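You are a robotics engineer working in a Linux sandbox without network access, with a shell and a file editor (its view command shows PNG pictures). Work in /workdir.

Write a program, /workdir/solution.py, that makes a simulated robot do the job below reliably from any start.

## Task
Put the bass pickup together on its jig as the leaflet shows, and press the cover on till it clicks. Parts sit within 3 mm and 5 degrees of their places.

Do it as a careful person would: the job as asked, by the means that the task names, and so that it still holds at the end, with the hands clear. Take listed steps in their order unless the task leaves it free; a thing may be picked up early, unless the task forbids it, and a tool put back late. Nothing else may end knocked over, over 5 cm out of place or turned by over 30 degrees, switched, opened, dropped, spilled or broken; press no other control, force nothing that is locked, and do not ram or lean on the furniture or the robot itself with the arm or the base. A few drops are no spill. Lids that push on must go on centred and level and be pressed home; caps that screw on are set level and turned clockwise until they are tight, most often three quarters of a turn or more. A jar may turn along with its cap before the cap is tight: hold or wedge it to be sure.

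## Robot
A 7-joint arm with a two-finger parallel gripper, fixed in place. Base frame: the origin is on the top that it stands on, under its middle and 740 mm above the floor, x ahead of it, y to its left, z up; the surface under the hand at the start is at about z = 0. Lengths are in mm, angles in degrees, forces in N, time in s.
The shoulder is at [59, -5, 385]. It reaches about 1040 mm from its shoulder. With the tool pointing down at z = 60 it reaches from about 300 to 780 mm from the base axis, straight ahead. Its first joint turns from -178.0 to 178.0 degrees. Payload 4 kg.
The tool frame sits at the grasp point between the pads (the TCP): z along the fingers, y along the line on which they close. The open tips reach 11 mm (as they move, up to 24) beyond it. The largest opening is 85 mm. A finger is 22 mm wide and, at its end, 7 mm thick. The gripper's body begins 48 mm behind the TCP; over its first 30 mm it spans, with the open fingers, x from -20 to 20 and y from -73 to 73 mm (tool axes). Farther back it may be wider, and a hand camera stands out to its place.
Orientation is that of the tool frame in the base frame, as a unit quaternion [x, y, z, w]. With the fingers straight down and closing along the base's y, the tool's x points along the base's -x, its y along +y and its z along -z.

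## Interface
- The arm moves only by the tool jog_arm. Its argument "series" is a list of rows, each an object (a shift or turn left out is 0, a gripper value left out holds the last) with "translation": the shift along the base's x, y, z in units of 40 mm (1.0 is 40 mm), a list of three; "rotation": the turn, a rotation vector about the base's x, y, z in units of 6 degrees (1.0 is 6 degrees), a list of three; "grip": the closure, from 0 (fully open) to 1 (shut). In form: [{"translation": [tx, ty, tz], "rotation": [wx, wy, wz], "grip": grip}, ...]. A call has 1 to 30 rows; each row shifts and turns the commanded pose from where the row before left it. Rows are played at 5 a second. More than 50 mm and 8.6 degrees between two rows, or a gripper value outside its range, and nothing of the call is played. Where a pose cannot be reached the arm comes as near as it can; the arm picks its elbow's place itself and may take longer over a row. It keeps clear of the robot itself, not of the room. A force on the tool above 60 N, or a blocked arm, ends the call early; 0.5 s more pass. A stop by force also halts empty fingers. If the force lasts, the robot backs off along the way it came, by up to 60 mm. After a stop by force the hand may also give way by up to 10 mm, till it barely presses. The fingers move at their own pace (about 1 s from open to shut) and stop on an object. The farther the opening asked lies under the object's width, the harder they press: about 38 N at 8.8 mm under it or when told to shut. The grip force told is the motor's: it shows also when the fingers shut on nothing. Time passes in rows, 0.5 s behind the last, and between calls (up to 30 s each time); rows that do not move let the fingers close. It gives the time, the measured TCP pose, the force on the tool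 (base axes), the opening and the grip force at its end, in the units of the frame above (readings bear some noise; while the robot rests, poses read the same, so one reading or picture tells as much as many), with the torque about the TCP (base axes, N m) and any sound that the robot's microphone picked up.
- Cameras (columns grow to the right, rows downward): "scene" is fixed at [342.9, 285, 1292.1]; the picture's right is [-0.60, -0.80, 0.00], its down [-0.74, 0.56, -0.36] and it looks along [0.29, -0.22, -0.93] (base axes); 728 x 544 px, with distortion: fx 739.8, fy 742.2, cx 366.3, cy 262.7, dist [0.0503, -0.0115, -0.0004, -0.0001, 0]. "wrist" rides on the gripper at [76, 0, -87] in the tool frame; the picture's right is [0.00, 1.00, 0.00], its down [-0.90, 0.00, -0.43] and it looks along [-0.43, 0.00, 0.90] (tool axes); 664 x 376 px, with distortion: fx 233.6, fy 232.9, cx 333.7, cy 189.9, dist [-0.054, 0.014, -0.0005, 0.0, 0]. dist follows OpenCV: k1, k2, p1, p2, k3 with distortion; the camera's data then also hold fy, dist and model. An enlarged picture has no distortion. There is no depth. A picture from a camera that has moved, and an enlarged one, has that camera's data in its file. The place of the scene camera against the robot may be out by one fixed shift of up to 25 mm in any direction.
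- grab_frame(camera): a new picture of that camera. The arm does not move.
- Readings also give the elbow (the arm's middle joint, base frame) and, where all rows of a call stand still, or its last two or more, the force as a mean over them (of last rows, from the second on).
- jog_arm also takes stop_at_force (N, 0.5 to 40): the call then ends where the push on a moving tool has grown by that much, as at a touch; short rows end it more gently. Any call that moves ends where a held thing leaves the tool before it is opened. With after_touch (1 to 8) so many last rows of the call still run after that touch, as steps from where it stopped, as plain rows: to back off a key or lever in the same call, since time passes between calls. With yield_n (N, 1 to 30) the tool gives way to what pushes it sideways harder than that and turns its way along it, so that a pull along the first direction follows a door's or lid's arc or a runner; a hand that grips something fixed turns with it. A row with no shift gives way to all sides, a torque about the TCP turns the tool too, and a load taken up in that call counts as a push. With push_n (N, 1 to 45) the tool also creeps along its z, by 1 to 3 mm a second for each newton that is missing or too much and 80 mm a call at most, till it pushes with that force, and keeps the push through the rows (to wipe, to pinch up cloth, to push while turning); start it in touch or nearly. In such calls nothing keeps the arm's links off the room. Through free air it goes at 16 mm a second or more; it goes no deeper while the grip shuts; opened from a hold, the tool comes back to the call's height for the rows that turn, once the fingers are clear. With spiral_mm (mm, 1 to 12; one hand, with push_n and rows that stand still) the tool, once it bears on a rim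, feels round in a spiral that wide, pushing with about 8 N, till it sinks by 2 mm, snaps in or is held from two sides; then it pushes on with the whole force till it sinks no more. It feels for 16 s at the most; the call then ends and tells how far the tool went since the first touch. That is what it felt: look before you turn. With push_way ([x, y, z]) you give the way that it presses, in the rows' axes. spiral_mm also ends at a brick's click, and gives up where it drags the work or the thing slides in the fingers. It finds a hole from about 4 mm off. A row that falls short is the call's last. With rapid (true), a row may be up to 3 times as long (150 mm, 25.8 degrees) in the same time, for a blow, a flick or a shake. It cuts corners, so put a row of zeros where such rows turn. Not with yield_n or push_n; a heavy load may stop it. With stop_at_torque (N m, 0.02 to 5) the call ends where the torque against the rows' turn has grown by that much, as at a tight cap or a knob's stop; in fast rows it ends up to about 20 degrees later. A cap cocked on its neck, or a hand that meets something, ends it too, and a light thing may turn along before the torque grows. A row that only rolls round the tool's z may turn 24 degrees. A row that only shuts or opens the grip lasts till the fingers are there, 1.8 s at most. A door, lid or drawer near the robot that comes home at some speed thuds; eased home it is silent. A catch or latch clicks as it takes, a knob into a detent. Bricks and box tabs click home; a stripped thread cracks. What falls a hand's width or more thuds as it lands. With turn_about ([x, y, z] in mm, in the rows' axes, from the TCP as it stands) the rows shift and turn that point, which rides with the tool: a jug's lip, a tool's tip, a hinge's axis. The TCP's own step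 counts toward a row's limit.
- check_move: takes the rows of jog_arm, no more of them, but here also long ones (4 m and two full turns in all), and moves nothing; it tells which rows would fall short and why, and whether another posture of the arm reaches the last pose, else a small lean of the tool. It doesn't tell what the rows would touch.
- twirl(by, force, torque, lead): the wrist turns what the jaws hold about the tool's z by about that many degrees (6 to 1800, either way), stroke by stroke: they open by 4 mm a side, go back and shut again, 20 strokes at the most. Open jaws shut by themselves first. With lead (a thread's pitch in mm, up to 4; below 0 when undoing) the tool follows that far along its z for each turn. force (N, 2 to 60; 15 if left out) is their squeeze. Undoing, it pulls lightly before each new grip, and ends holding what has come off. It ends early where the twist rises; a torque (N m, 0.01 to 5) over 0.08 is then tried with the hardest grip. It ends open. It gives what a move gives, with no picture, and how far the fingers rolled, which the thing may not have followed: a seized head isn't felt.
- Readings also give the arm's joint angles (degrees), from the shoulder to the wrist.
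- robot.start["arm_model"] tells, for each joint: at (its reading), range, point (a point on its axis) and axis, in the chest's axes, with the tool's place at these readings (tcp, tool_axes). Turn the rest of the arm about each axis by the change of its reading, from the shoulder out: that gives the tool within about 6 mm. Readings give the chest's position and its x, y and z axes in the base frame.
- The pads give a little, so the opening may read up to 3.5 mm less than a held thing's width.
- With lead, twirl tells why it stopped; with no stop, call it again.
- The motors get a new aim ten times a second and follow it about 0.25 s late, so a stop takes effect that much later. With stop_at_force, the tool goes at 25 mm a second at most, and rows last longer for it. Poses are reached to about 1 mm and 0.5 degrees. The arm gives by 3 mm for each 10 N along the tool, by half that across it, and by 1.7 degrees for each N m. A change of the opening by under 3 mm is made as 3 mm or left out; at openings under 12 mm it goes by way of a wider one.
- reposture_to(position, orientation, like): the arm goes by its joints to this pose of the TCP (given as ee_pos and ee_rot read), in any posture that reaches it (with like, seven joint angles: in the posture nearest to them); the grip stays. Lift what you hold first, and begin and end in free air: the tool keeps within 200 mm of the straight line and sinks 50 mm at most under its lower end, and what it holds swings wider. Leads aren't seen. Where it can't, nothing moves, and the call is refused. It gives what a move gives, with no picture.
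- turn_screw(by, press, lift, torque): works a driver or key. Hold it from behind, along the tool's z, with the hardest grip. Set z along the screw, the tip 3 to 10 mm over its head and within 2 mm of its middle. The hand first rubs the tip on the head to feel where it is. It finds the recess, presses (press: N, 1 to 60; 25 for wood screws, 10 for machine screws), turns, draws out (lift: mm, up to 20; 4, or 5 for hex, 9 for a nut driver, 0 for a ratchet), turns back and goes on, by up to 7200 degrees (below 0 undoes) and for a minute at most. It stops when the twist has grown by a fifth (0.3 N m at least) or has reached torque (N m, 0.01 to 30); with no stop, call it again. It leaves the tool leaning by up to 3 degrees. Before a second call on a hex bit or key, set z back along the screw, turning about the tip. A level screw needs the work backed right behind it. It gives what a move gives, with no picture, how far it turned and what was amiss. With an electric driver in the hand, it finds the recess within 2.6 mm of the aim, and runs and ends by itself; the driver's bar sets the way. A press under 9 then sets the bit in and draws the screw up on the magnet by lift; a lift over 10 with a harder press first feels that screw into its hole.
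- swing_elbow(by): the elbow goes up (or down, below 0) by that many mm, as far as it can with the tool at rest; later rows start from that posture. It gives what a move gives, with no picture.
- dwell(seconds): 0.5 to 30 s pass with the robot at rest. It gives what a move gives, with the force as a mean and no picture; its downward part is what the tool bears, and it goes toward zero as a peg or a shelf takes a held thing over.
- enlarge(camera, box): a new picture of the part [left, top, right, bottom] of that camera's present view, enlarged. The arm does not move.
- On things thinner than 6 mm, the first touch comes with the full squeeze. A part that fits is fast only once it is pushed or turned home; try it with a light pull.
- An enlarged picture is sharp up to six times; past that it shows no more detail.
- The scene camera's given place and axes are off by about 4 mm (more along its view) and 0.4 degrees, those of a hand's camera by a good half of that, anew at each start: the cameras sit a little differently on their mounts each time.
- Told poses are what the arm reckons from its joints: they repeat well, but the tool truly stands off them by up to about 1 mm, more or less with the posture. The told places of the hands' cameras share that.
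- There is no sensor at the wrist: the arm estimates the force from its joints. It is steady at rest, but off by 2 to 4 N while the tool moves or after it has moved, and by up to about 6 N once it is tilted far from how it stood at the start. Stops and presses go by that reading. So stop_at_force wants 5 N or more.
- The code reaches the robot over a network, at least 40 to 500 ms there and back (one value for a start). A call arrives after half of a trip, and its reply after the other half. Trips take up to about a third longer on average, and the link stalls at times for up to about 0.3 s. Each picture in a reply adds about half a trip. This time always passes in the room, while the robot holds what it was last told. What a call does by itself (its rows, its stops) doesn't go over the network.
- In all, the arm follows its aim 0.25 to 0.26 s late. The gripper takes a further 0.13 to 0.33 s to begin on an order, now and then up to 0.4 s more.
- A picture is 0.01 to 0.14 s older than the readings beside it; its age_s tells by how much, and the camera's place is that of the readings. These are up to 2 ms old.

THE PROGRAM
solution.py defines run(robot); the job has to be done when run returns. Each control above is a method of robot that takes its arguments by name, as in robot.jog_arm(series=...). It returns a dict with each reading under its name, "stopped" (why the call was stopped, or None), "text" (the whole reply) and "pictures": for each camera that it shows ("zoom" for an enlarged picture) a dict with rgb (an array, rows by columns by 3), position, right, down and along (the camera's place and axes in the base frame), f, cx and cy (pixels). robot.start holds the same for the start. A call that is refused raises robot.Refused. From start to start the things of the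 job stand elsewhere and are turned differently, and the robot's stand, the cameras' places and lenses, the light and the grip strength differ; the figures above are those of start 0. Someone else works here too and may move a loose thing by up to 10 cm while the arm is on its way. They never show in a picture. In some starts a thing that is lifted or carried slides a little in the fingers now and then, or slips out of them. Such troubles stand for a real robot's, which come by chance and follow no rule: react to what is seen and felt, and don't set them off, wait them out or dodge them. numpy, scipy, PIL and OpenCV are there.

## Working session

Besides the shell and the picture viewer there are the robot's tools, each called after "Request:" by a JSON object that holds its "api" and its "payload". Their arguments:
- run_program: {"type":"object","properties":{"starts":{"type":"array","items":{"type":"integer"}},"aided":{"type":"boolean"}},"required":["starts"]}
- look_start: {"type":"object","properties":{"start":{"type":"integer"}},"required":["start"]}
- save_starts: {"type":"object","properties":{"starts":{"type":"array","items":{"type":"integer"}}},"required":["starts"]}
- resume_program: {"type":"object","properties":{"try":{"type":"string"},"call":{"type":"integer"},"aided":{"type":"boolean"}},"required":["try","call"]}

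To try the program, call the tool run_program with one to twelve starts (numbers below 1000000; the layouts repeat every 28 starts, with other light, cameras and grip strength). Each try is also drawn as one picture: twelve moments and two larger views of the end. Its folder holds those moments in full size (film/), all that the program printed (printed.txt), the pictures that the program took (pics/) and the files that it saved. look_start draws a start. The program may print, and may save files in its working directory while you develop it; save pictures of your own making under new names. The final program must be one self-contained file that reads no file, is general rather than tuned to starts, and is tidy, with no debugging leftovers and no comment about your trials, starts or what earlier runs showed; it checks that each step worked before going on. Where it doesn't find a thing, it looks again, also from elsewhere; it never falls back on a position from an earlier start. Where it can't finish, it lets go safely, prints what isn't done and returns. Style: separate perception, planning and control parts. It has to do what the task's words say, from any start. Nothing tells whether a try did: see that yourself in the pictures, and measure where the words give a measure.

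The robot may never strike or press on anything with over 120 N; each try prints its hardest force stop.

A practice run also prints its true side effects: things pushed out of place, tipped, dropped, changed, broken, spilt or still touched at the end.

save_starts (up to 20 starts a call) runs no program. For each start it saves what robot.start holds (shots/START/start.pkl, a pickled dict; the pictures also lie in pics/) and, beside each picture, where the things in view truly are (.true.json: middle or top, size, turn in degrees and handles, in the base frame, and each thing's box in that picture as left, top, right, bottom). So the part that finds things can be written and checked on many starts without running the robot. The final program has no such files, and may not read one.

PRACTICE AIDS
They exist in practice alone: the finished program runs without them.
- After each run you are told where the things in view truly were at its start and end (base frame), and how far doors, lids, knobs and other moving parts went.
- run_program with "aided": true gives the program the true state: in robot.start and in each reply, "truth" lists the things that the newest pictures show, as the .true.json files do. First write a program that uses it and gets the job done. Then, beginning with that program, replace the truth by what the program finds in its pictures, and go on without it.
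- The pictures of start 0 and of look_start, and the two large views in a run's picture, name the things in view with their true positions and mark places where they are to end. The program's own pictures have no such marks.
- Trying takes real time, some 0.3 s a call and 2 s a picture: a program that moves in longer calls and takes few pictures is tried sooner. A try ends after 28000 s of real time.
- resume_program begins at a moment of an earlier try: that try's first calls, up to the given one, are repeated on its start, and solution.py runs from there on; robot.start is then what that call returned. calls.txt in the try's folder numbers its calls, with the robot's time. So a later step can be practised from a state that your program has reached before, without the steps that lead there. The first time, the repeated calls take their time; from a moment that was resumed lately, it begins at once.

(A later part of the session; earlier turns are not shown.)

Request:
{"api": "run_program", "payload": {"starts": [5], "aided": true}}

```text
start 5: the program ran to its end; ended at 3 s after 10 calls; force stops 0; side effects: none; picture: runs/002_start5/film.png
truly, at the start (base frame, mm): pickup base plate middle [400.0, -419.0, 9.0], turned 54.0 degrees; ferrite bar middle [491.0, -486.0, 18.0], turned 136.0 degrees; ferrite bar middle [519.0, -457.0, 18.0], turned 136.0 degrees; pole piece middle [295.0, -399.0, 13.0], turned 143.0 degrees; pole piece middle [168.0, -214.0, 13.0], turned -28.0 degrees; pole piece middle [461.0, -347.0, 13.0], turned 126.0 degrees; pole piece middle [124.0, -239.0, 13.0], turned 160.0 degrees; wound coil middle [326.0, -330.0, 7.0], turned -43.0 degrees; pickup cover middle [25.0, -280.0, 12.0], turned -46.0 degrees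; drilled block middle [240.0, -205.0, 7.0], turned 135.0 degrees; leaflet middle [163.0, -607.0, 133.0], turned 144.0 degrees; parts rest middle [480.0, -496.0, 8.0], turned 136.0 degrees
truly, at the end (base frame, mm): pickup base plate middle [400.0, -419.0, 9.0], turned 54.0 degrees; ferrite bar middle [491.0, -486.0, 18.0], turned 136.0 degrees; ferrite bar middle [519.0, -457.0, 18.0], turned 136.0 degrees; pole piece middle [295.0, -399.0, 13.0], turned 143.0 degrees; pole piece middle [168.0, -214.0, 13.0], turned -28.0 degrees; pole piece middle [461.0, -347.0, 13.0], turned 126.0 degrees; pole piece middle [124.0, -239.0, 13.0], turned 160.0 degrees; wound coil middle [326.0, -330.0, 7.0], turned -43.0 degrees; pickup cover middle [25.0, -280.0, 12.0], turned -46.0 degrees; drilled block middle [240.0, -205.0, 7.0], turned 135.0 degrees; leaflet middle [163.0, -607.0, 133.0], turned 144.0 degrees; parts rest middle [480.0, -496.0, 8.0], turned 136.0 degrees
 'age_s': 0.045}
rest (543, 728, 3) {'position': array([1016. , -169.8,  612.9]), 'right': array([-0.1818,  0.9833,  0.    ]), 'down': array([ 0.5341,  0.0988, -0.8397]), 'along': array([-0.8257, -0.1527, -0.5431]), 'f': 2698.2, 'cx': 1110.7, 'cy': -314.9, 'age_s': 0.046}
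cover (543, 728, 3) {'position': array([1016. , -169.8,  612.9]), 'right': array([-0.1818,  0.9833,  0.    ]), 'down': array([ 0.5341,  0.0988, -0.8397]), 'along': array([-0.8257, -0.1527, -0.5431]), 'f': 5375.5, 'cx': 46.4, 'cy': 525.9, 'age_s': 0.051}
pole (543, 728, 3) {'position': array([1016. , -169.8,  612.9]), 'right': array([-0.1818,  0.9833,  0.    ]), 'down': array([ 0.5341,  0.0988, -0.8397]), 'along': array([-0.8257, -0.1527, -0.5431]), 'f': 6715.6, 'cx': -304.6, 'cy': 115.0, 'age_s': 0.042}
9.08 times; it has an f, cx and cy of its own
['Refused', 'start']
[{'name': 'pickup base plate', 'centre': [400.0, -419.0, 9.0], 'size': [126.0, 38.0, 17.0], 'yaw': 54.0, 'tilt': 0, 'foot_top_z': [0.0, 17.0]}, {'name': 'ferrite bar', 'centre': [491.0, -486.0, 18.0], 'size': [56.0, 10.0, 8.0], 'yaw': 136.0, 'tilt': 0, 'foot_top_z': [14.0, 22.0]}, {'name': 'ferrite bar', 'centre': [519.0, -457.0, 18.0], 'size': [56.0, 10.0, 8.0], 'yaw': 136.0, 'tilt': 0, 'foot_top_z': [14.0, 22.0]}, {'name': 'pole piece', 'centre': [295.0, -399.0, 13.0], 'size': [8.0, 8.0, 26.0], 'yaw': 143.0, 'tilt': 0, 'foot_top_z': [0.0, 26.0]}, {'name': 'pole piece', 'centre': [168.0, -214.0, 13.0], 'size': [8.0, 8.0, 26.0], 'yaw': -28.0, 'tilt': 0, 'foot_top_z': [0.0, 26.0]}, {'name': 'pole piece', 'centre': [461.0, -347.0, 13.0], 'size': [8.0, 8.0, 26.0], 'yaw': 126.0, 'tilt': 0, 'foot_top_z': [0.0, 26.0]}, {'name': 'pole piece', 'centre': [124.0, -239.0, 13.0], 'size': [8.0, 8.0, 26.0], 'yaw': 160.0, 'tilt': 0, 'foot_top_z': [0.0, 26.0]}, {'name': 'wound coil', 'centre': [326.0, -330.0, 7.0], 'size': [91.0, 32.0, 14.0], 'yaw': -43.0, 'tilt': 0, 'foot_top_z': [0.0, 14.0]}, {'name': 'pickup cover', 'centre': [25.0, -280.0, 12.0], 'size': [97.0, 43.0, 24.0], 'yaw': -46.0, 'tilt': 0, 'foot_top_z': [0.0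, 24.0]}, {'name': 'drilled block', 'centre': [240.0, -205.0, 7.0], 'size': [120.0, 40.0, 14.0], 'yaw': 135.0, 'tilt': 0, 'foot_top_z': [0.0, 14.0]}, {'name': 'leaflet', 'centre': [163.0, -607.0, 133.0], 'size': [420.0, 193.0, 265.0], 'yaw': 144.0, 'tilt': 0, 'foot_top_z': [0.0, 265.0]}, {'name': 'parts rest', 'centre': [480.0, -496.0, 8.0], 'size': [140.0, 150.0, 16.0], 'yaw': 136.0, 'tilt': 0, 'foot_top_z': [0.0, 16.0]}]
```

```bash
cd /workdir; ls -R runs | head -70; cd runs/002_start5; python3 -c "
import cv2,numpy as np
r=lambda k:cv2.imread(f'z_{k}.png')
cv2.imwrite('/workdir/v/leaf.png',np.vstack([np.hstack([r('l1'),r('l2')]),np.hstack([r('l3'),r('l4')])]))
cv2.imwrite('/workdir/v/parts.png',np.vstack([np.hstack([r('plate'),r('coil'),r('jig')]),np.hstack([r('rest'),r('cover'),r('pole')])]))
"
```

```text
runs:
002_start5

runs/002_start5:
calls.txt
film
film.png
pics
printed.txt
solution.py
z_coil.png
z_cover.png
z_jig.png
z_l1.png
z_l2.png
z_l3.png
z_l4.png
z_plate.png
z_pole.png
z_rest.png

runs/002_start5/film:
00_0s.png
01_0s.png
02_0s.png
03_0s.png
04_0s.png
05_0s.png
06_3s.png
07_3s.png
08_3s.png
09_3s.png
10_3s.png
11_3s.png

runs/002_start5/pics:
000_scene.json
000_scene.png
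000_wrist.json
000_wrist.png
001_zoom.json
001_zoom.png
002_zoom.json
002_zoom.png
003_zoom.json
003_zoom.png
004_zoom.json
004_zoom.png
005_zoom.json
005_zoom.png
006_zoom.json
006_zoom.png
007_zoom.json
007_zoom.png
008_zoom.json
008_zoom.png
009_zoom.json
009_zoom.png
010_zoom.json
010_zoom.png
```

View /workdir/v/leaf.png

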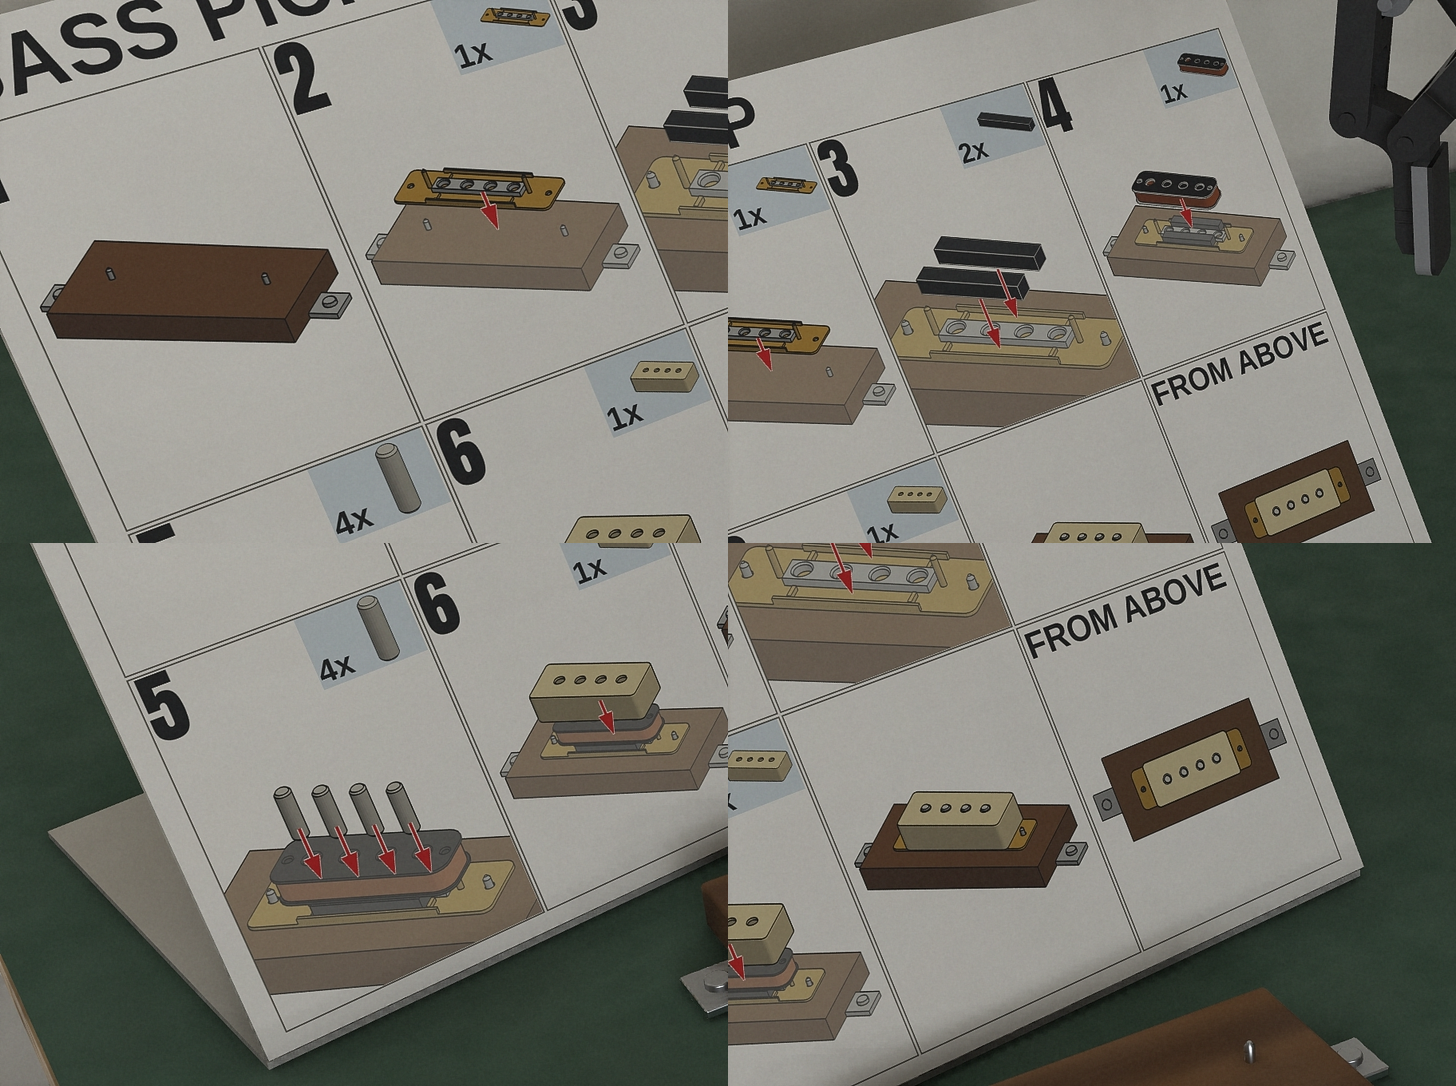

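View /workdir/v/parts.png

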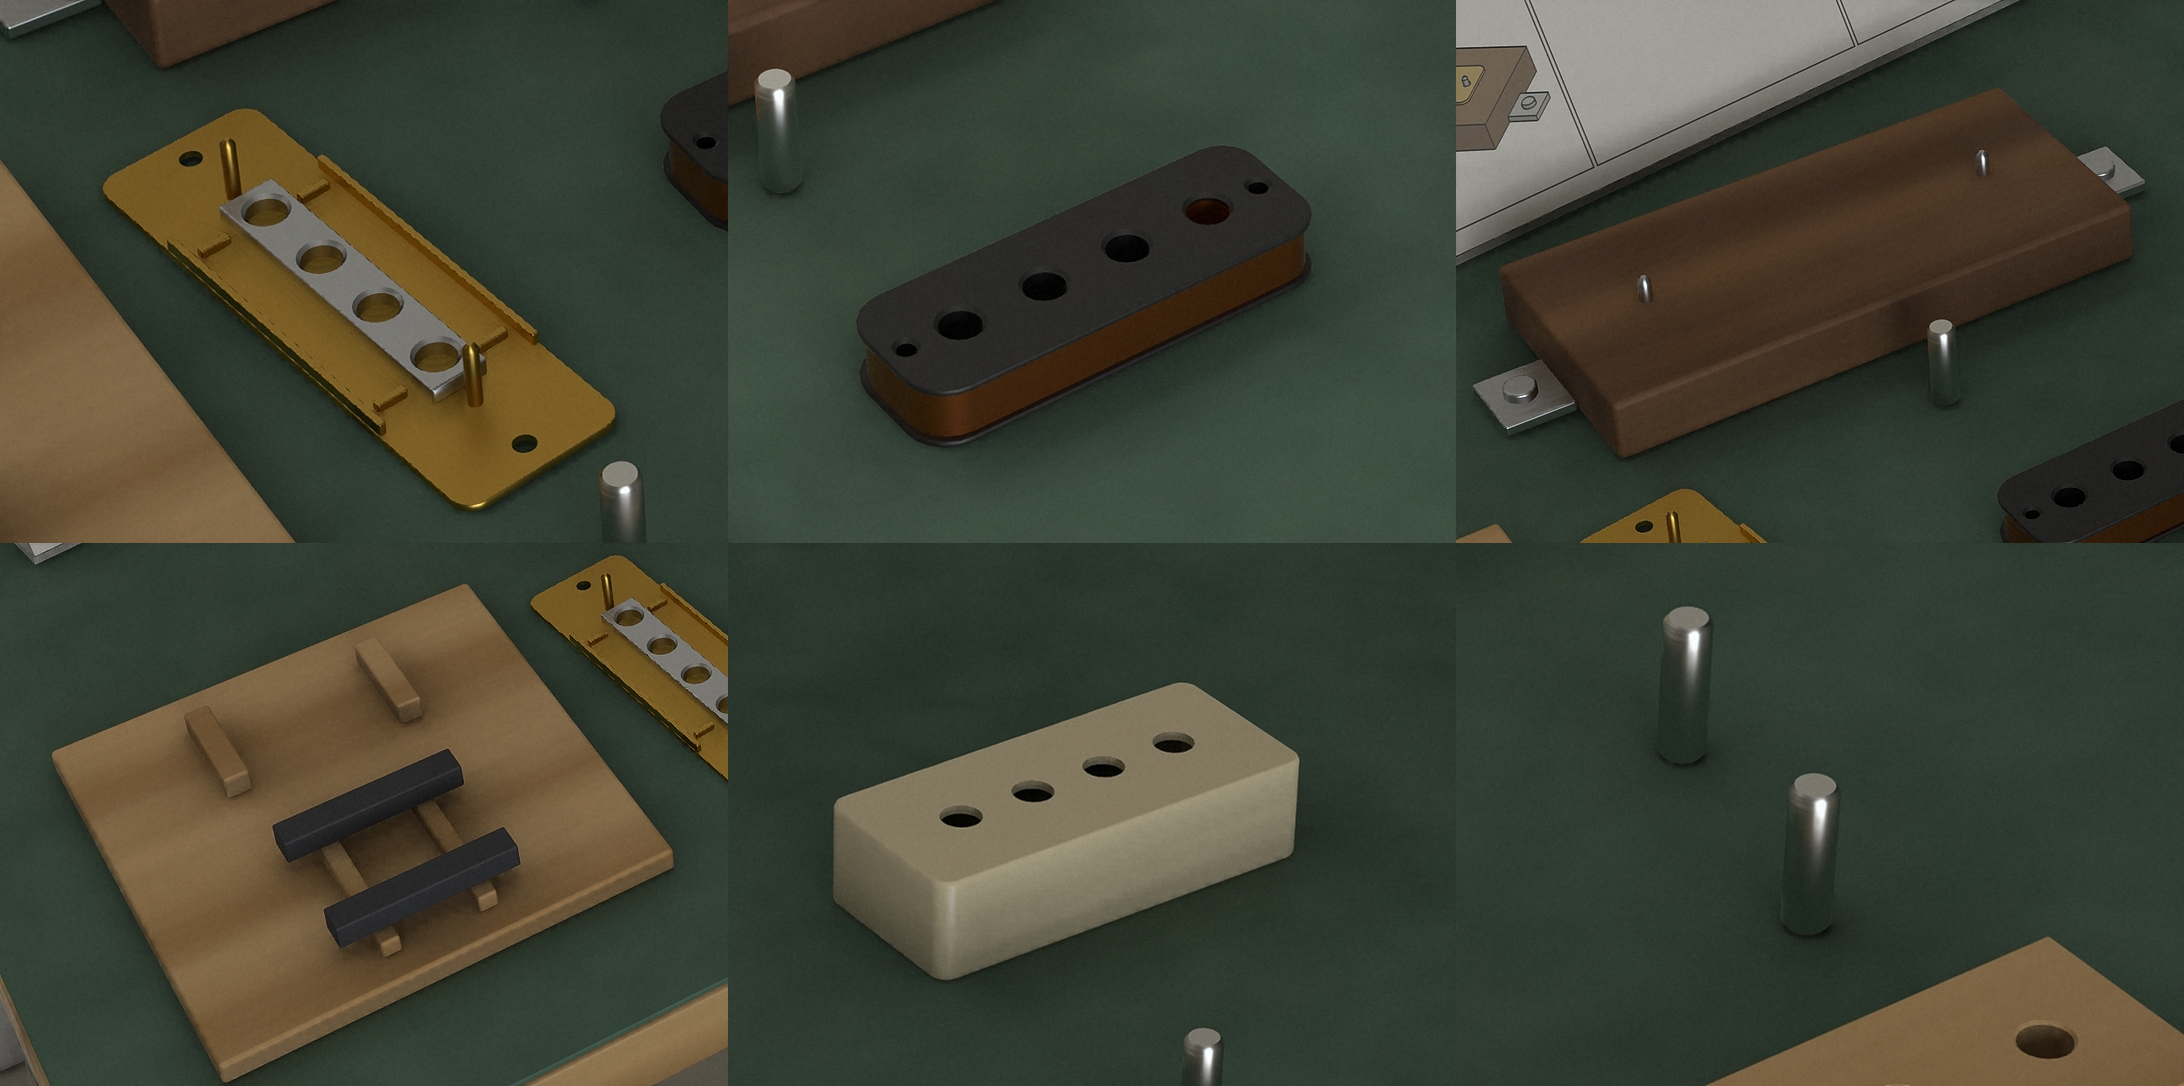

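```bash
cd /workdir; cat > solution.py <<'E'
import numpy as np, cv2, os, sys, pickle, time
from scipy.spatial.transform import Rotation as Rot
def down(yaw):
    return Rot.from_euler('z',yaw,degrees=True)*Rot.from_quat([0,1,0,0])
def run(robot):
    print(os.getcwd(), os.path.exists('/workdir/shots'), sys.version)
    st=robot.start
    S={'p':np.array(st['ee_pos']),'R':Rot.from_quat(st['ee_rot'])}
    log=[]
    def go(p,R,g=0.,step=30):
        p=np.array(p,float); d=p-S['p']; w=(R*S['R'].inv()).as_rotvec(degrees=True)
        n=int(max(1,np.ceil(np.linalg.norm(d)/step),np.ceil(np.linalg.norm(w)/7)))
        rows=[{'translation':list(d/n/40),'rotation':list(w/n/6),'grip':g}]*n+[{'grip':g}]*2
        t=time.time()
        r=robot.jog_arm(series=rows)
        S['p']=p;S['R']=R
        print('go',p,n,np.round(np.array(r['ee_pos'])-p,2),np.round((Rot.from_quat(r['ee_rot'])*R.inv()).as_rotvec(degrees=True),2),r['stopped'],list(r['pictures']),r['clock'],r['joint angles'],round(time.time()-t,2))
        return r
    def zoom(tag,box,r):
        t=time.time()
        z=robot.enlarge(camera='wrist',box=box)
        p=z['pictures']['zoom']
        print(tag,p['rgb'].shape,p['f'],p['cx'],p['cy'],round(time.time()-t,2),[k for k in z])
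        log.append((tag,r['ee_pos'],r['ee_rot'],p))
    T={t['name']:t for t in st['truth']}
    first=True
    for name,off in (('pickup base plate',0),('wound coil',0),('pickup cover',0)):
        t=T[name]; c=np.array(t['centre']); yaw=(t['yaw']+45+90)%180-90-45
        for k,(dx,h,dy) in enumerate(((50,100,0),(0,70,0),(40,80,70))):
            R=down(yaw+dy)
            p=np.r_[c[:2],h]-R.apply([dx,0,0])
            if k==0: go([S['p'][0],S['p'][1],max(S['p'][2],130)],S['R'])
            r=go(p,R)
            if first: print(r['text']); first=False
            f=robot.grab_frame(camera='wrist')['pictures']['wrist']
            log.append((name+'_full%d'%k,r['ee_pos'],r['ee_rot'],f))
            L=t['size'][0]/2+8; W=t['size'][1]/2+8
            P=Rot.from_euler('z',t['yaw'],degrees=True).apply([[a*L,b*W,z] for a in(-1,1) for b in(-1,1) for z in(0,t['size'][2])])+np.r_[c[:2],0]
            q=(P-f['position'])@np.array([f['right'],f['down'],f['along']]).T
            uv=q[:,:2]/q[:,2:]*f['f']+[f['cx'],f['cy']]
            box=np.clip(np.r_[uv.min(0),uv.max(0)],0,[663,375,663,375])
            zoom(name+'_%d'%k,[int(v) for v in box],r)
    print(robot.check_move(series=[{'translation':[12,0,0]}]))
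    pickle.dump(log,open('log.pkl','wb'))
E
```

```text
(no output)
```

Request:
{"api": "run_program", "payload": {"starts": [5], "aided": true}}

```text
start 5: the program ran to its end; ended at 32 s after 31 calls; force stops 0; side effects: none; picture: runs/003_start5/film.png
truly, at the start (base frame, mm): pickup base plate middle [400.0, -419.0, 9.0], turned 54.0 degrees; ferrite bar middle [491.0, -486.0, 18.0], turned 136.0 degrees; ferrite bar middle [519.0, -457.0, 18.0], turned 136.0 degrees; pole piece middle [295.0, -399.0, 13.0], turned 143.0 degrees; pole piece middle [168.0, -214.0, 13.0], turned -28.0 degrees; pole piece middle [461.0, -347.0, 13.0], turned 126.0 degrees; pole piece middle [124.0, -239.0, 13.0], turned 160.0 degrees; wound coil middle [326.0, -330.0, 7.0], turned -43.0 degrees; pickup cover middle [25.0, -280.0, 12.0], turned -46.0 degrees; drilled block middle [240.0, -205.0, 7.0], turned 135.0 degrees; leaflet middle [163.0, -607.0, 133.0], turned 144.0 degrees; parts rest middle [480.0, -496.0, 8.0], turned 136.0 degrees
truly, at the end (base frame, mm): pickup base plate middle [400.0, -419.0, 9.0], turned 54.0 degrees; ferrite bar middle [491.0, -486.0, 18.0], turned 136.0 degrees; ferrite bar middle [519.0, -457.0, 18.0], turned 136.0 degrees; pole piece middle [295.0, -399.0, 13.0], turned 143.0 degrees; pole piece middle [168.0, -214.0, 13.0], turned -28.0 degrees; pole piece middle [461.0, -347.0, 13.0], turned 126.0 degrees; pole piece middle [124.0, -239.0, 13.0], turned 160.0 degrees; wound coil middle [326.0, -330.0, 7.0], turned -43.0 degrees; pickup cover middle [25.0, -280.0, 12.0], turned -46.0 degrees; drilled block middle [240.0, -205.0, 7.0], turned 135.0 degrees; black pickup middle [-191.0, -127.0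, 13.0], turned 137.0 degrees; stop tailpiece middle [-297.0, -219.0, 8.0], turned 131.0 degrees; cream pickup middle [-244.0, -67.0, 13.0], turned 130.0 degrees; leaflet middle [163.0, -607.0, 133.0], turned 144.0 degrees; bridge middle [-346.0, -163.0, 7.0], turned 138.0 degrees
own', 'truth', 'pictures']
go [  61.54181831 -263.73053428   80.        ] 11 [-37.74  -5.87  58.9 ] [-0.23 -0.05 22.16] None [] 30.9 [-46.0, 70.7, 95.0, 140.3, -73.9, 78.5, 51.6] 2.72
pickup cover_2 (377, 664, 3) 1156.1 373.2 350.6 1.16 ['stopped', 'text', '4.95 times; it has an f, cx and cy of its own', 'truth', 'pictures']
{'stopped': None, 'text': 'every row is in reach', 'every row is in reach': '', 'truth': [{'name': 'pickup base plate', 'centre': [400.0, -419.0, 9.0], 'size': [126.0, 38.0, 17.0], 'yaw': 54.0, 'tilt': 0, 'foot_top_z': [0.0, 17.0]}, {'name': 'ferrite bar', 'centre': [491.0, -486.0, 18.0], 'size': [56.0, 10.0, 8.0], 'yaw': 136.0, 'tilt': 0, 'foot_top_z': [14.0, 22.0]}, {'name': 'ferrite bar', 'centre': [519.0, -457.0, 18.0], 'size': [56.0, 10.0, 8.0], 'yaw': 136.0, 'tilt': 0, 'foot_top_z': [14.0, 22.0]}, {'name': 'pole piece', 'centre': [295.0, -399.0, 13.0], 'size': [8.0, 8.0, 26.0], 'yaw': 143.0, 'tilt': 0, 'foot_top_z': [0.0, 26.0]}, {'name': 'pole piece', 'centre': [168.0, -214.0, 13.0], 'size': [8.0, 8.0, 26.0], 'yaw': -28.0, 'tilt': 0, 'foot_top_z': [0.0, 26.0]}, {'name': 'pole piece', 'centre': [461.0, -347.0, 13.0], 'size': [8.0, 8.0, 26.0], 'yaw': 126.0, 'tilt': 0, 'foot_top_z': [0.0, 26.0]}, {'name': 'pole piece', 'centre': [124.0, -239.0, 13.0], 'size': [8.0, 8.0, 26.0], 'yaw': 160.0, 'tilt': 0, 'foot_top_z': [0.0, 26.0]}, {'name': 'wound coil', 'centre': [326.0, -330.0, 7.0], 'size': [91.0, 32.0, 14.0], 'yaw': -43.0, 'tilt': 0, 'foot_top_z': [0.0, 14.0]}, {'name':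 'pickup cover', 'centre': [25.0, -280.0, 12.0], 'size': [97.0, 43.0, 24.0], 'yaw': -46.0, 'tilt': 0, 'foot_top_z': [0.0, 24.0]}, {'name': 'drilled block', 'centre': [240.0, -205.0, 7.0], 'size': [120.0, 40.0, 14.0], 'yaw': 135.0, 'tilt': 0, 'foot_top_z': [0.0, 14.0]}, {'name': 'black pickup', 'centre': [-191.0, -127.0, 13.0], 'size': [35.0, 86.0, 26.0], 'yaw': 137.0, 'tilt': 0, 'foot_top_z': [0.0, 26.0]}, {'name': 'stop tailpiece', 'centre': [-297.0, -219.0, 8.0], 'size': [18.0, 102.0, 15.0], 'yaw': 131.0, 'tilt': 0, 'foot_top_z': [0.0, 15.0]}, {'name': 'cream pickup', 'centre': [-244.0, -67.0, 13.0], 'size': [35.0, 86.0, 26.0], 'yaw': 130.0, 'tilt': 0, 'foot_top_z': [0.0, 26.0]}, {'name': 'leaflet', 'centre': [163.0, -607.0, 133.0], 'size': [420.0, 193.0, 265.0], 'yaw': 144.0, 'tilt': 0, 'foot_top_z': [0.0, 265.0]}, {'name': 'bridge', 'centre': [-346.0, -163.0, 7.0], 'size': [14.0, 88.0, 14.0], 'yaw': 138.0, 'tilt': 0, 'foot_top_z': [0.0, 14.0]}], 'pictures': {}}
```

```bash
cd /workdir; d=$(ls -d runs/* | tail -1); cat $d/printed.txt; head -20 $d/calls.txt; ls $d/pics | wc -l
```

```text
/workdir/runs/003_start5 True 3.13.15 (main, Aug  5 2026, 12:25:43) [GCC 15.3.0]
go [ 299.4 -299.3  290.6] 1 [-0.1 -0.2  0. ] [0. 0. 0.] None [] 1.2 [-49.3, 17.8, 2.9, 108.4, -1.1, 53.8, -127.3] 1.0
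go [ 370.61073739 -459.45084972  100.        ] 18 [-11.51  27.75  32.5 ] [-0.05  0.36 22.19] None [] 5.4 [-16.9, 85.8, 97.2, 90.9, -85.3, 96.9, -175.4] 3.53
clock: 5.4
ee_pos: [359.1, -431.7, 132.5]
ee_rot: [0.787, 0.617, -0.003, -0.001]
wrist_force: [0.1, -1.4, 0.3]
wrist_torque: [0.22, 0.12, -0.06]
finger_gap: 85.2
finger_force: 0.1
joint angles: [-16.9, 85.8, 97.2, 90.9, -85.3, 96.9, -175.4]
elbow: [458.0, -134.1, 409.9]
out of reach, approached as far as the arm can: row 16 (row 16: joint 7 at its end (1 is at the shoulder); short by 14.0 mm and 7.0 degrees)
joints allow a turn about the tool's z of: [0.0, -350.0]
chest position: [-0.0, -0.0, 384.7]
chest axes: [[1.0, 0.0, 0.0], [0.0, 1.0, 0.0], [0.0, 0.0, 1.0]]
pickup base plate_0 (377, 664, 3) 491.0 226.2 314.3 1.54 ['stopped', 'text', '2.10 times; it has an f, cx and cy of its own', 'truth', 'pictures']
go [ 400. -419.   70.] 2 [-36.9  -6.4  58.5] [-0.    0.26 22.19] None [] 6.8 [-16.0, 85.9, 96.7, 91.6, -85.5, 96.5, -175.7] 1.14
pickup base plate_1 (377, 664, 3) 501.2 230.8 295.6 1.44 ['stopped', 'text', '2.15 times; it has an f, cx and cy of its own', 'truth', 'pictures']
go [ 422.36771614 -452.1615029    80.        ] 11 [-37.27  -6.64  59.1 ] [-0.16 -0.05 22.28] None [] 10.6 [-19.5, 84.4, 95.7, 82.4, -85.3, 96.3, -111.3] 3.41
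pickup base plate_2 (377, 664, 3) 947.6 137.2 343.2 1.33 ['stopped', 'text', '4.06 times; it has an f, cx and cy of its own', 'truth', 'pictures']
go [ 422.36771614 -452.1615029   130.        ] 2 [-37.07  -5.94  58.5 ] [-0.16 -0.05 22.17] None [] 12.5 [-19.7, 79.3, 97.2, 80.5, -80.7, 98.6, -112.1] 1.73
go [ 362.56768508 -364.099918    100.        ] 4 [-37.17  -6.1   58.6 ] [ 0.19  0.17 22.49] None [] 14.4 [-10.8, 80.6, 97.7, 105.0, -78.7, 95.0, -83.6] 2.24
wound coil_0 (377, 664, 3) 743.8 204.5 350.4 1.19 ['stopped', 'text', '3.18 times; it has an f, cx and cy of its own', 'truth', 'pictures']
go [ 326. -330.   70.] 2 [-37.9  -5.8  58.6] [ 0.19  0.17 22.49] None [] 16.4 [-9.3, 82.9, 96.2, 115.7, -80.7, 92.5, -75.0] 1.37
wound coil_1 (377, 664, 3) 784.9 259.4 175.9 1.4 ['stopped', 'text', '3.36 times; it has an f, cx and cy of its own', 'truth', 'pictures']
go [ 361.64026097 -311.84038001   80.        ] 11 [-37.24  -5.36  58.7 ] [ 0.09  0.14 22.03] None [] 20.1 [-3.9, 78.9, 93.9, 114.0, -78.0, 89.0, -12.7] 3.49
wound coil_2 (377, 664, 3) 1293.5 394.6 389.1 1.78 ['stopped', 'text', '5.54 times; it has an f, cx and cy of its own', 'truth', 'pictures']
go [ 361.64026097 -311.84038001  130.        ] 2 [-37.84  -5.96  58.9 ] [ 0.09  0.14 22.03] None [] 22.0 [-3.4, 74.0, 98.7, 111.9, -71.7, 91.8, -14.1] 1.5
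go [  59.73291852 -315.96699002  100.        ] 11 [-37.43  -5.63  59.1 ] [ 0.06 -0.15 22.46] None [] 25.2 [-46.0, 75.8, 100.5, 130.0, -72.5, 88.8, -26.4] 4.26
pickup cover_0 (377, 664, 3) 662.2 206.4 336.2 1.55 ['stopped', 'text', '2.83 times; it has an f, cx and cy of its own', 'truth', 'pictures']
go [  25. -280.   70.] 2 [-37.6  -6.   58.5] [ 0.06 -0.15 22.46] None [] 27.2 [-53.5, 77.1, 96.1, 136.4, -76.7, 85.0, -13.5] 1.63
pickup cover_1 (377, 664, 3) 689.5 256.2 175.7 1.36 ['stopped', 'text', '2.95 times; it has an f, cx and cy of its own', 'truth', 'pictures']
go [  61.54181831 -263.73053428   80.        ] 11 [-37.74  -5.87  58.9 ] [-0.23 -0.05 22.16] None [] 30.9 [-46.0, 70.7, 95.0, 140.3, -73.9, 78.5, 51.6] 2.72
pickup cover_2 (377, 664, 3) 1156.1 373.2 350.6 1.16 ['stopped', 'text', '4.95 times; it has an f, cx and cy of its own', 'truth', 'pictures']
{'stopped': None, 'text': 'every row is in reach', 'every row is in reach': '', 'truth': [{'name': 'pickup base plate', 'centre': [400.0, -419.0, 9.0], 'size': [126.0, 38.0, 17.0], 'yaw': 54.0, 'tilt': 0, 'foot_top_z': [0.0, 17.0]}, {'name': 'ferrite bar', 'centre': [491.0, -486.0, 18.0], 'size': [56.0, 10.0, 8.0], 'yaw': 136.0, 'tilt': 0, 'foot_top_z': [14.0, 22.0]}, {'name': 'ferrite bar', 'centre': [519.0, -457.0, 18.0], 'size': [56.0, 10.0, 8.0], 'yaw': 136.0, 'tilt': 0, 'foot_top_z': [14.0, 22.0]}, {'name': 'pole piece', 'centre': [295.0, -399.0, 13.0], 'size': [8.0, 8.0, 26.0], 'yaw': 143.0, 'tilt': 0, 'foot_top_z': [0.0, 26.0]}, {'name': 'pole piece', 'centre': [168.0, -214.0, 13.0], 'size': [8.0, 8.0, 26.0], 'yaw': -28.0, 'tilt': 0, 'foot_top_z': [0.0, 26.0]}, {'name': 'pole piece', 'centre': [461.0, -347.0, 13.0], 'size': [8.0, 8.0, 26.0], 'yaw': 126.0, 'tilt': 0, 'foot_top_z': [0.0, 26.0]}, {'name': 'pole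 piece', 'centre': [124.0, -239.0, 13.0], 'size': [8.0, 8.0, 26.0], 'yaw': 160.0, 'tilt': 0, 'foot_top_z': [0.0, 26.0]}, {'name': 'wound coil', 'centre': [326.0, -330.0, 7.0], 'size': [91.0, 32.0, 14.0], 'yaw': -43.0, 'tilt': 0, 'foot_top_z': [0.0, 14.0]}, {'name': 'pickup cover', 'centre': [25.0, -280.0, 12.0], 'size': [97.0, 43.0, 24.0], 'yaw': -46.0, 'tilt': 0, 'foot_top_z': [0.0, 24.0]}, {'name': 'drilled block', 'centre': [240.0, -205.0, 7.0], 'size': [120.0, 40.0, 14.0], 'yaw': 135.0, 'tilt': 0, 'foot_top_z': [0.0, 14.0]}, {'name': 'black pickup', 'centre': [-191.0, -127.0, 13.0], 'size': [35.0, 86.0, 26.0], 'yaw': 137.0, 'tilt': 0, 'foot_top_z': [0.0, 26.0]}, {'name': 'stop tailpiece', 'centre': [-297.0, -219.0, 8.0], 'size': [18.0, 102.0, 15.0], 'yaw': 131.0, 'tilt': 0, 'foot_top_z': [0.0, 15.0]}, {'name': 'cream pickup', 'centre': [-244.0, -67.0, 13.0], 'size': [35.0, 86.0, 26.0], 'yaw': 130.0, 'tilt': 0, 'foot_top_z': [0.0, 26.0]}, {'name': 'leaflet', 'centre': [163.0, -607.0, 133.0], 'size': [420.0, 193.0, 265.0], 'yaw': 144.0, 'tilt': 0, 'foot_top_z': [0.0, 265.0]}, {'name': 'bridge', 'centre': [-346.0, -163.0, 7.0], 'size': [14.0, 88.0, 14.0], 'yaw': 138.0, 'tilt': 0, 'foot_top_z': [0.0, 14.0]}], 'pictures': {}}
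1 1.2 s jog_arm
2 5.4 s jog_arm
3 5.6 s grab_frame
4 5.8 s enlarge
5 6.8 s jog_arm
6 6.9 s grab_frame
7 7.2 s enlarge
8 10.6 s jog_arm
9 10.7 s grab_frame
10 11.0 s enlarge
11 12.5 s jog_arm
12 14.4 s jog_arm
13 14.6 s grab_frame
14 14.8 s enlarge
15 16.4 s jog_arm
16 16.5 s grab_frame
17 16.7 s enlarge
18 20.1 s jog_arm
19 20.2 s grab_frame
20 20.5 s enlarge
40
```

```bash
cd /workdir; python3 -c "
import cv2,numpy as np,pickle
L=pickle.load(open('runs/003_start5/log.pkl','rb'))
ims=[cv2.resize(l[3]['rgb'][:,:,::-1],(664,376)) for l in L]
z=[ims[1],ims[3],ims[5],ims[7],ims[9],ims[11],ims[13],ims[15],ims[17],ims[2],ims[8],ims[14]]
cv2.imwrite('v/a.png',np.vstack([np.hstack(z[3*r:3*r+3]) for r in range(4)]))
for l in L[:4]: print(l[:3],{a:b for a,b in l[3].items() if a!='rgb'})
for s in range(14):
    d=pickle.load(open(f'shots/{s}/start.pkl','rb'))
    w=d['pictures']['wrist']
    from scipy.spatial.transform import Rotation as Rot
    R=Rot.from_quat(d['ee_rot']).as_matrix()
    print(s,w['f'],w['fy'],w['cx'],w['cy'],w['dist'],np.round(R.T@(w['position']-d['ee_pos']),1),np.round(R.T@w['along'],4),np.round(R.T@w['right'],4),d['chest position'],d['arm_model']['point'][0],d['pictures']['scene']['rgb'].shape)
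"
```

```text
('pickup base plate_full0', [359.1, -431.7, 132.5], [0.787, 0.617, -0.003, -0.001]) {'position': array([ 377.7, -357.7,  219.4]), 'right': array([ 0.9711, -0.2387, -0.003 ]), 'down': array([-0.214 , -0.8761,  0.432 ]), 'along': array([-0.1058, -0.4188, -0.9019]), 'f': 233.6, 'cx': 333.7, 'cy': 189.9, 'fy': 232.9, 'dist': array([-0.054 ,  0.014 , -0.0005,  0.    ,  0.    ]), 'model': 'radial', 'age_s': 0.019}
('pickup base plate_0', [359.1, -431.7, 132.5], [0.787, 0.617, -0.003, -0.001]) {'position': array([ 377.5, -357.7,  219.5]), 'right': array([ 0.971 , -0.2391, -0.0028]), 'down': array([-0.2145, -0.8764,  0.4311]), 'along': array([-0.1056, -0.418 , -0.9023]), 'f': 491.0, 'cx': 226.2, 'cy': 314.3, 'age_s': 0.027}
('pickup base plate_full1', [363.1, -425.4, 128.5], [0.787, 0.617, -0.002, -0.001]) {'position': array([ 381.9, -351.4,  215.4]), 'right': array([ 0.971 , -0.2388, -0.0034]), 'down': array([-0.2142, -0.8767,  0.4307]), 'along': array([-0.1058, -0.4175, -0.9025]), 'f': 233.6, 'cx': 333.7, 'cy': 189.9, 'fy': 232.9, 'dist': array([-0.054 ,  0.014 , -0.0005,  0.    ,  0.    ]), 'model': 'radial', 'age_s': 0.022}
('pickup base plate_1', [363.1, -425.4, 128.5], [0.787, 0.617, -0.002, -0.001]) {'position': array([ 381.9, -351.5,  215.5]), 'right': array([ 0.971 , -0.2388, -0.0031]), 'down': array([-0.2144, -0.8767,  0.4306]), 'along': array([-0.1055, -0.4175, -0.9025]), 'f': 501.2, 'cx': 230.8, 'cy': 295.6, 'age_s': 0.036}
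0 233.6 232.9 333.7 189.9 [-0.054   0.014  -0.0005  0.      0.    ] [ 76.    0.4 -87.1] [-0.4299  0.0015  0.9029] [ 2.5e-03  1.0e+00 -6.0e-04] [0.1, 0.1, 384.9] [60.0, 0.0, -128.3] (544, 728, 3)
1 233.6 232.9 333.7 189.9 [-0.054   0.014  -0.0005  0.      0.    ] [ 75.2   0.5 -86.9] [-4.293e-01 -4.000e-04  9.032e-01] [-0.0012  1.      0.    ] [-0.1, -0.1, 384.8] [60.0, 0.0, -128.3] (544, 728, 3)
2 233.6 232.9 333.7 189.9 [-0.054   0.014  -0.0005  0.      0.    ] [ 75.7  -0.5 -87.1] [-4.305e-01  7.000e-04  9.026e-01] [ 7.e-04  1.e+00 -4.e-04] [0.0, -0.0, 384.8] [60.0, 0.0, -128.3] (544, 728, 3)
3 233.6 232.9 333.7 189.9 [-0.054   0.014  -0.0005  0.      0.    ] [ 75.2   0.1 -86.8] [-4.295e-01 -4.000e-04  9.031e-01] [9.e-04 1.e+00 9.e-04] [0.0, -0.1, 384.7] [60.0, 0.0, -128.3] (544, 728, 3)
4 233.6 232.9 333.7 189.9 [-0.054   0.014  -0.0005  0.      0.    ] [ 75.8   0.4 -86.9] [-0.4302  0.0011  0.9027] [-3.0e-04  1.0e+00 -1.3e-03] [-0.1, -0.3, 384.9] [60.0, 0.0, -128.3] (544, 728, 3)
5 233.6 232.9 333.7 189.9 [-0.054   0.014  -0.0005  0.      0.    ] [ 75.1   0.1 -86.9] [-0.43    0.0013  0.9028] [ 9.e-04  1.e+00 -9.e-04] [-0.0, -0.0, 384.7] [60.0, 0.0, -128.3] (544, 728, 3)
6 233.6 232.9 333.7 189.9 [-0.054   0.014  -0.0005  0.      0.    ] [ 75.2   0.1 -86.9] [-0.4318  0.0011  0.902 ] [-4.0e-04  1.0e+00 -1.3e-03] [0.1, -0.0, 384.7] [60.0, 0.0, -128.3] (544, 728, 3)
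7 233.6 232.9 333.7 189.9 [-0.054   0.014  -0.0005  0.      0.    ] [ 76.2   0.  -87.2] [-0.4296  0.0014  0.903 ] [ 6.0e-04  1.0e+00 -1.3e-03] [-0.1, 0.1, 384.9] [60.0, 0.0, -128.3] (544, 728, 3)
8 233.6 232.9 333.7 189.9 [-0.054   0.014  -0.0005  0.      0.    ] [ 76.4  -0.1 -87. ] [-4.289e-01 -5.000e-04  9.033e-01] [2.e-04 1.e+00 7.e-04] [-0.0, -0.1, 384.8] [60.0, 0.0, -128.3] (544, 728, 3)
9 233.6 232.9 333.7 189.9 [-0.054   0.014  -0.0005  0.      0.    ] [ 75.3   0.3 -87.2] [-4.296e-01 -9.000e-04  9.031e-01] [8.0e-04 1.0e+00 1.3e-03] [0.1, -0.1, 384.8] [60.0, 0.0, -128.3] (544, 728, 3)
10 233.6 232.9 333.7 189.9 [-0.054   0.014  -0.0005  0.      0.    ] [ 76.1  -0.2 -87.2] [-0.4308  0.0019  0.9024] [ 5.0e-04  1.0e+00 -1.7e-03] [0.1, 0.1, 384.7] [60.0, 0.0, -128.3] (544, 728, 3)
11 233.6 232.9 333.7 189.9 [-0.054   0.014  -0.0005  0.      0.    ] [ 75.4   0.4 -87.1] [-0.43   -0.0019  0.9028] [-0.0014  1.      0.0014] [0.1, 0.0, 384.8] [60.0, 0.0, -128.3] (544, 728, 3)
12 233.6 232.9 333.7 189.9 [-0.054   0.014  -0.0005  0.      0.    ] [ 76.    0.8 -86.8] [-4.307e-01 -1.000e-04  9.026e-01] [-1.e-03  1.e+00 -3.e-04] [0.2, -0.0, 384.9] [60.0, 0.0, -128.3] (544, 728, 3)
13 233.6 232.9 333.7 189.9 [-0.054   0.014  -0.0005  0.      0.    ] [ 75.4   0.5 -87. ] [-4.313e-01  2.000e-04  9.023e-01] [-2.e-04  1.e+00 -4.e-04] [0.1, -0.1, 384.7] [60.0, 0.0, -128.3] (544, 728, 3)
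```

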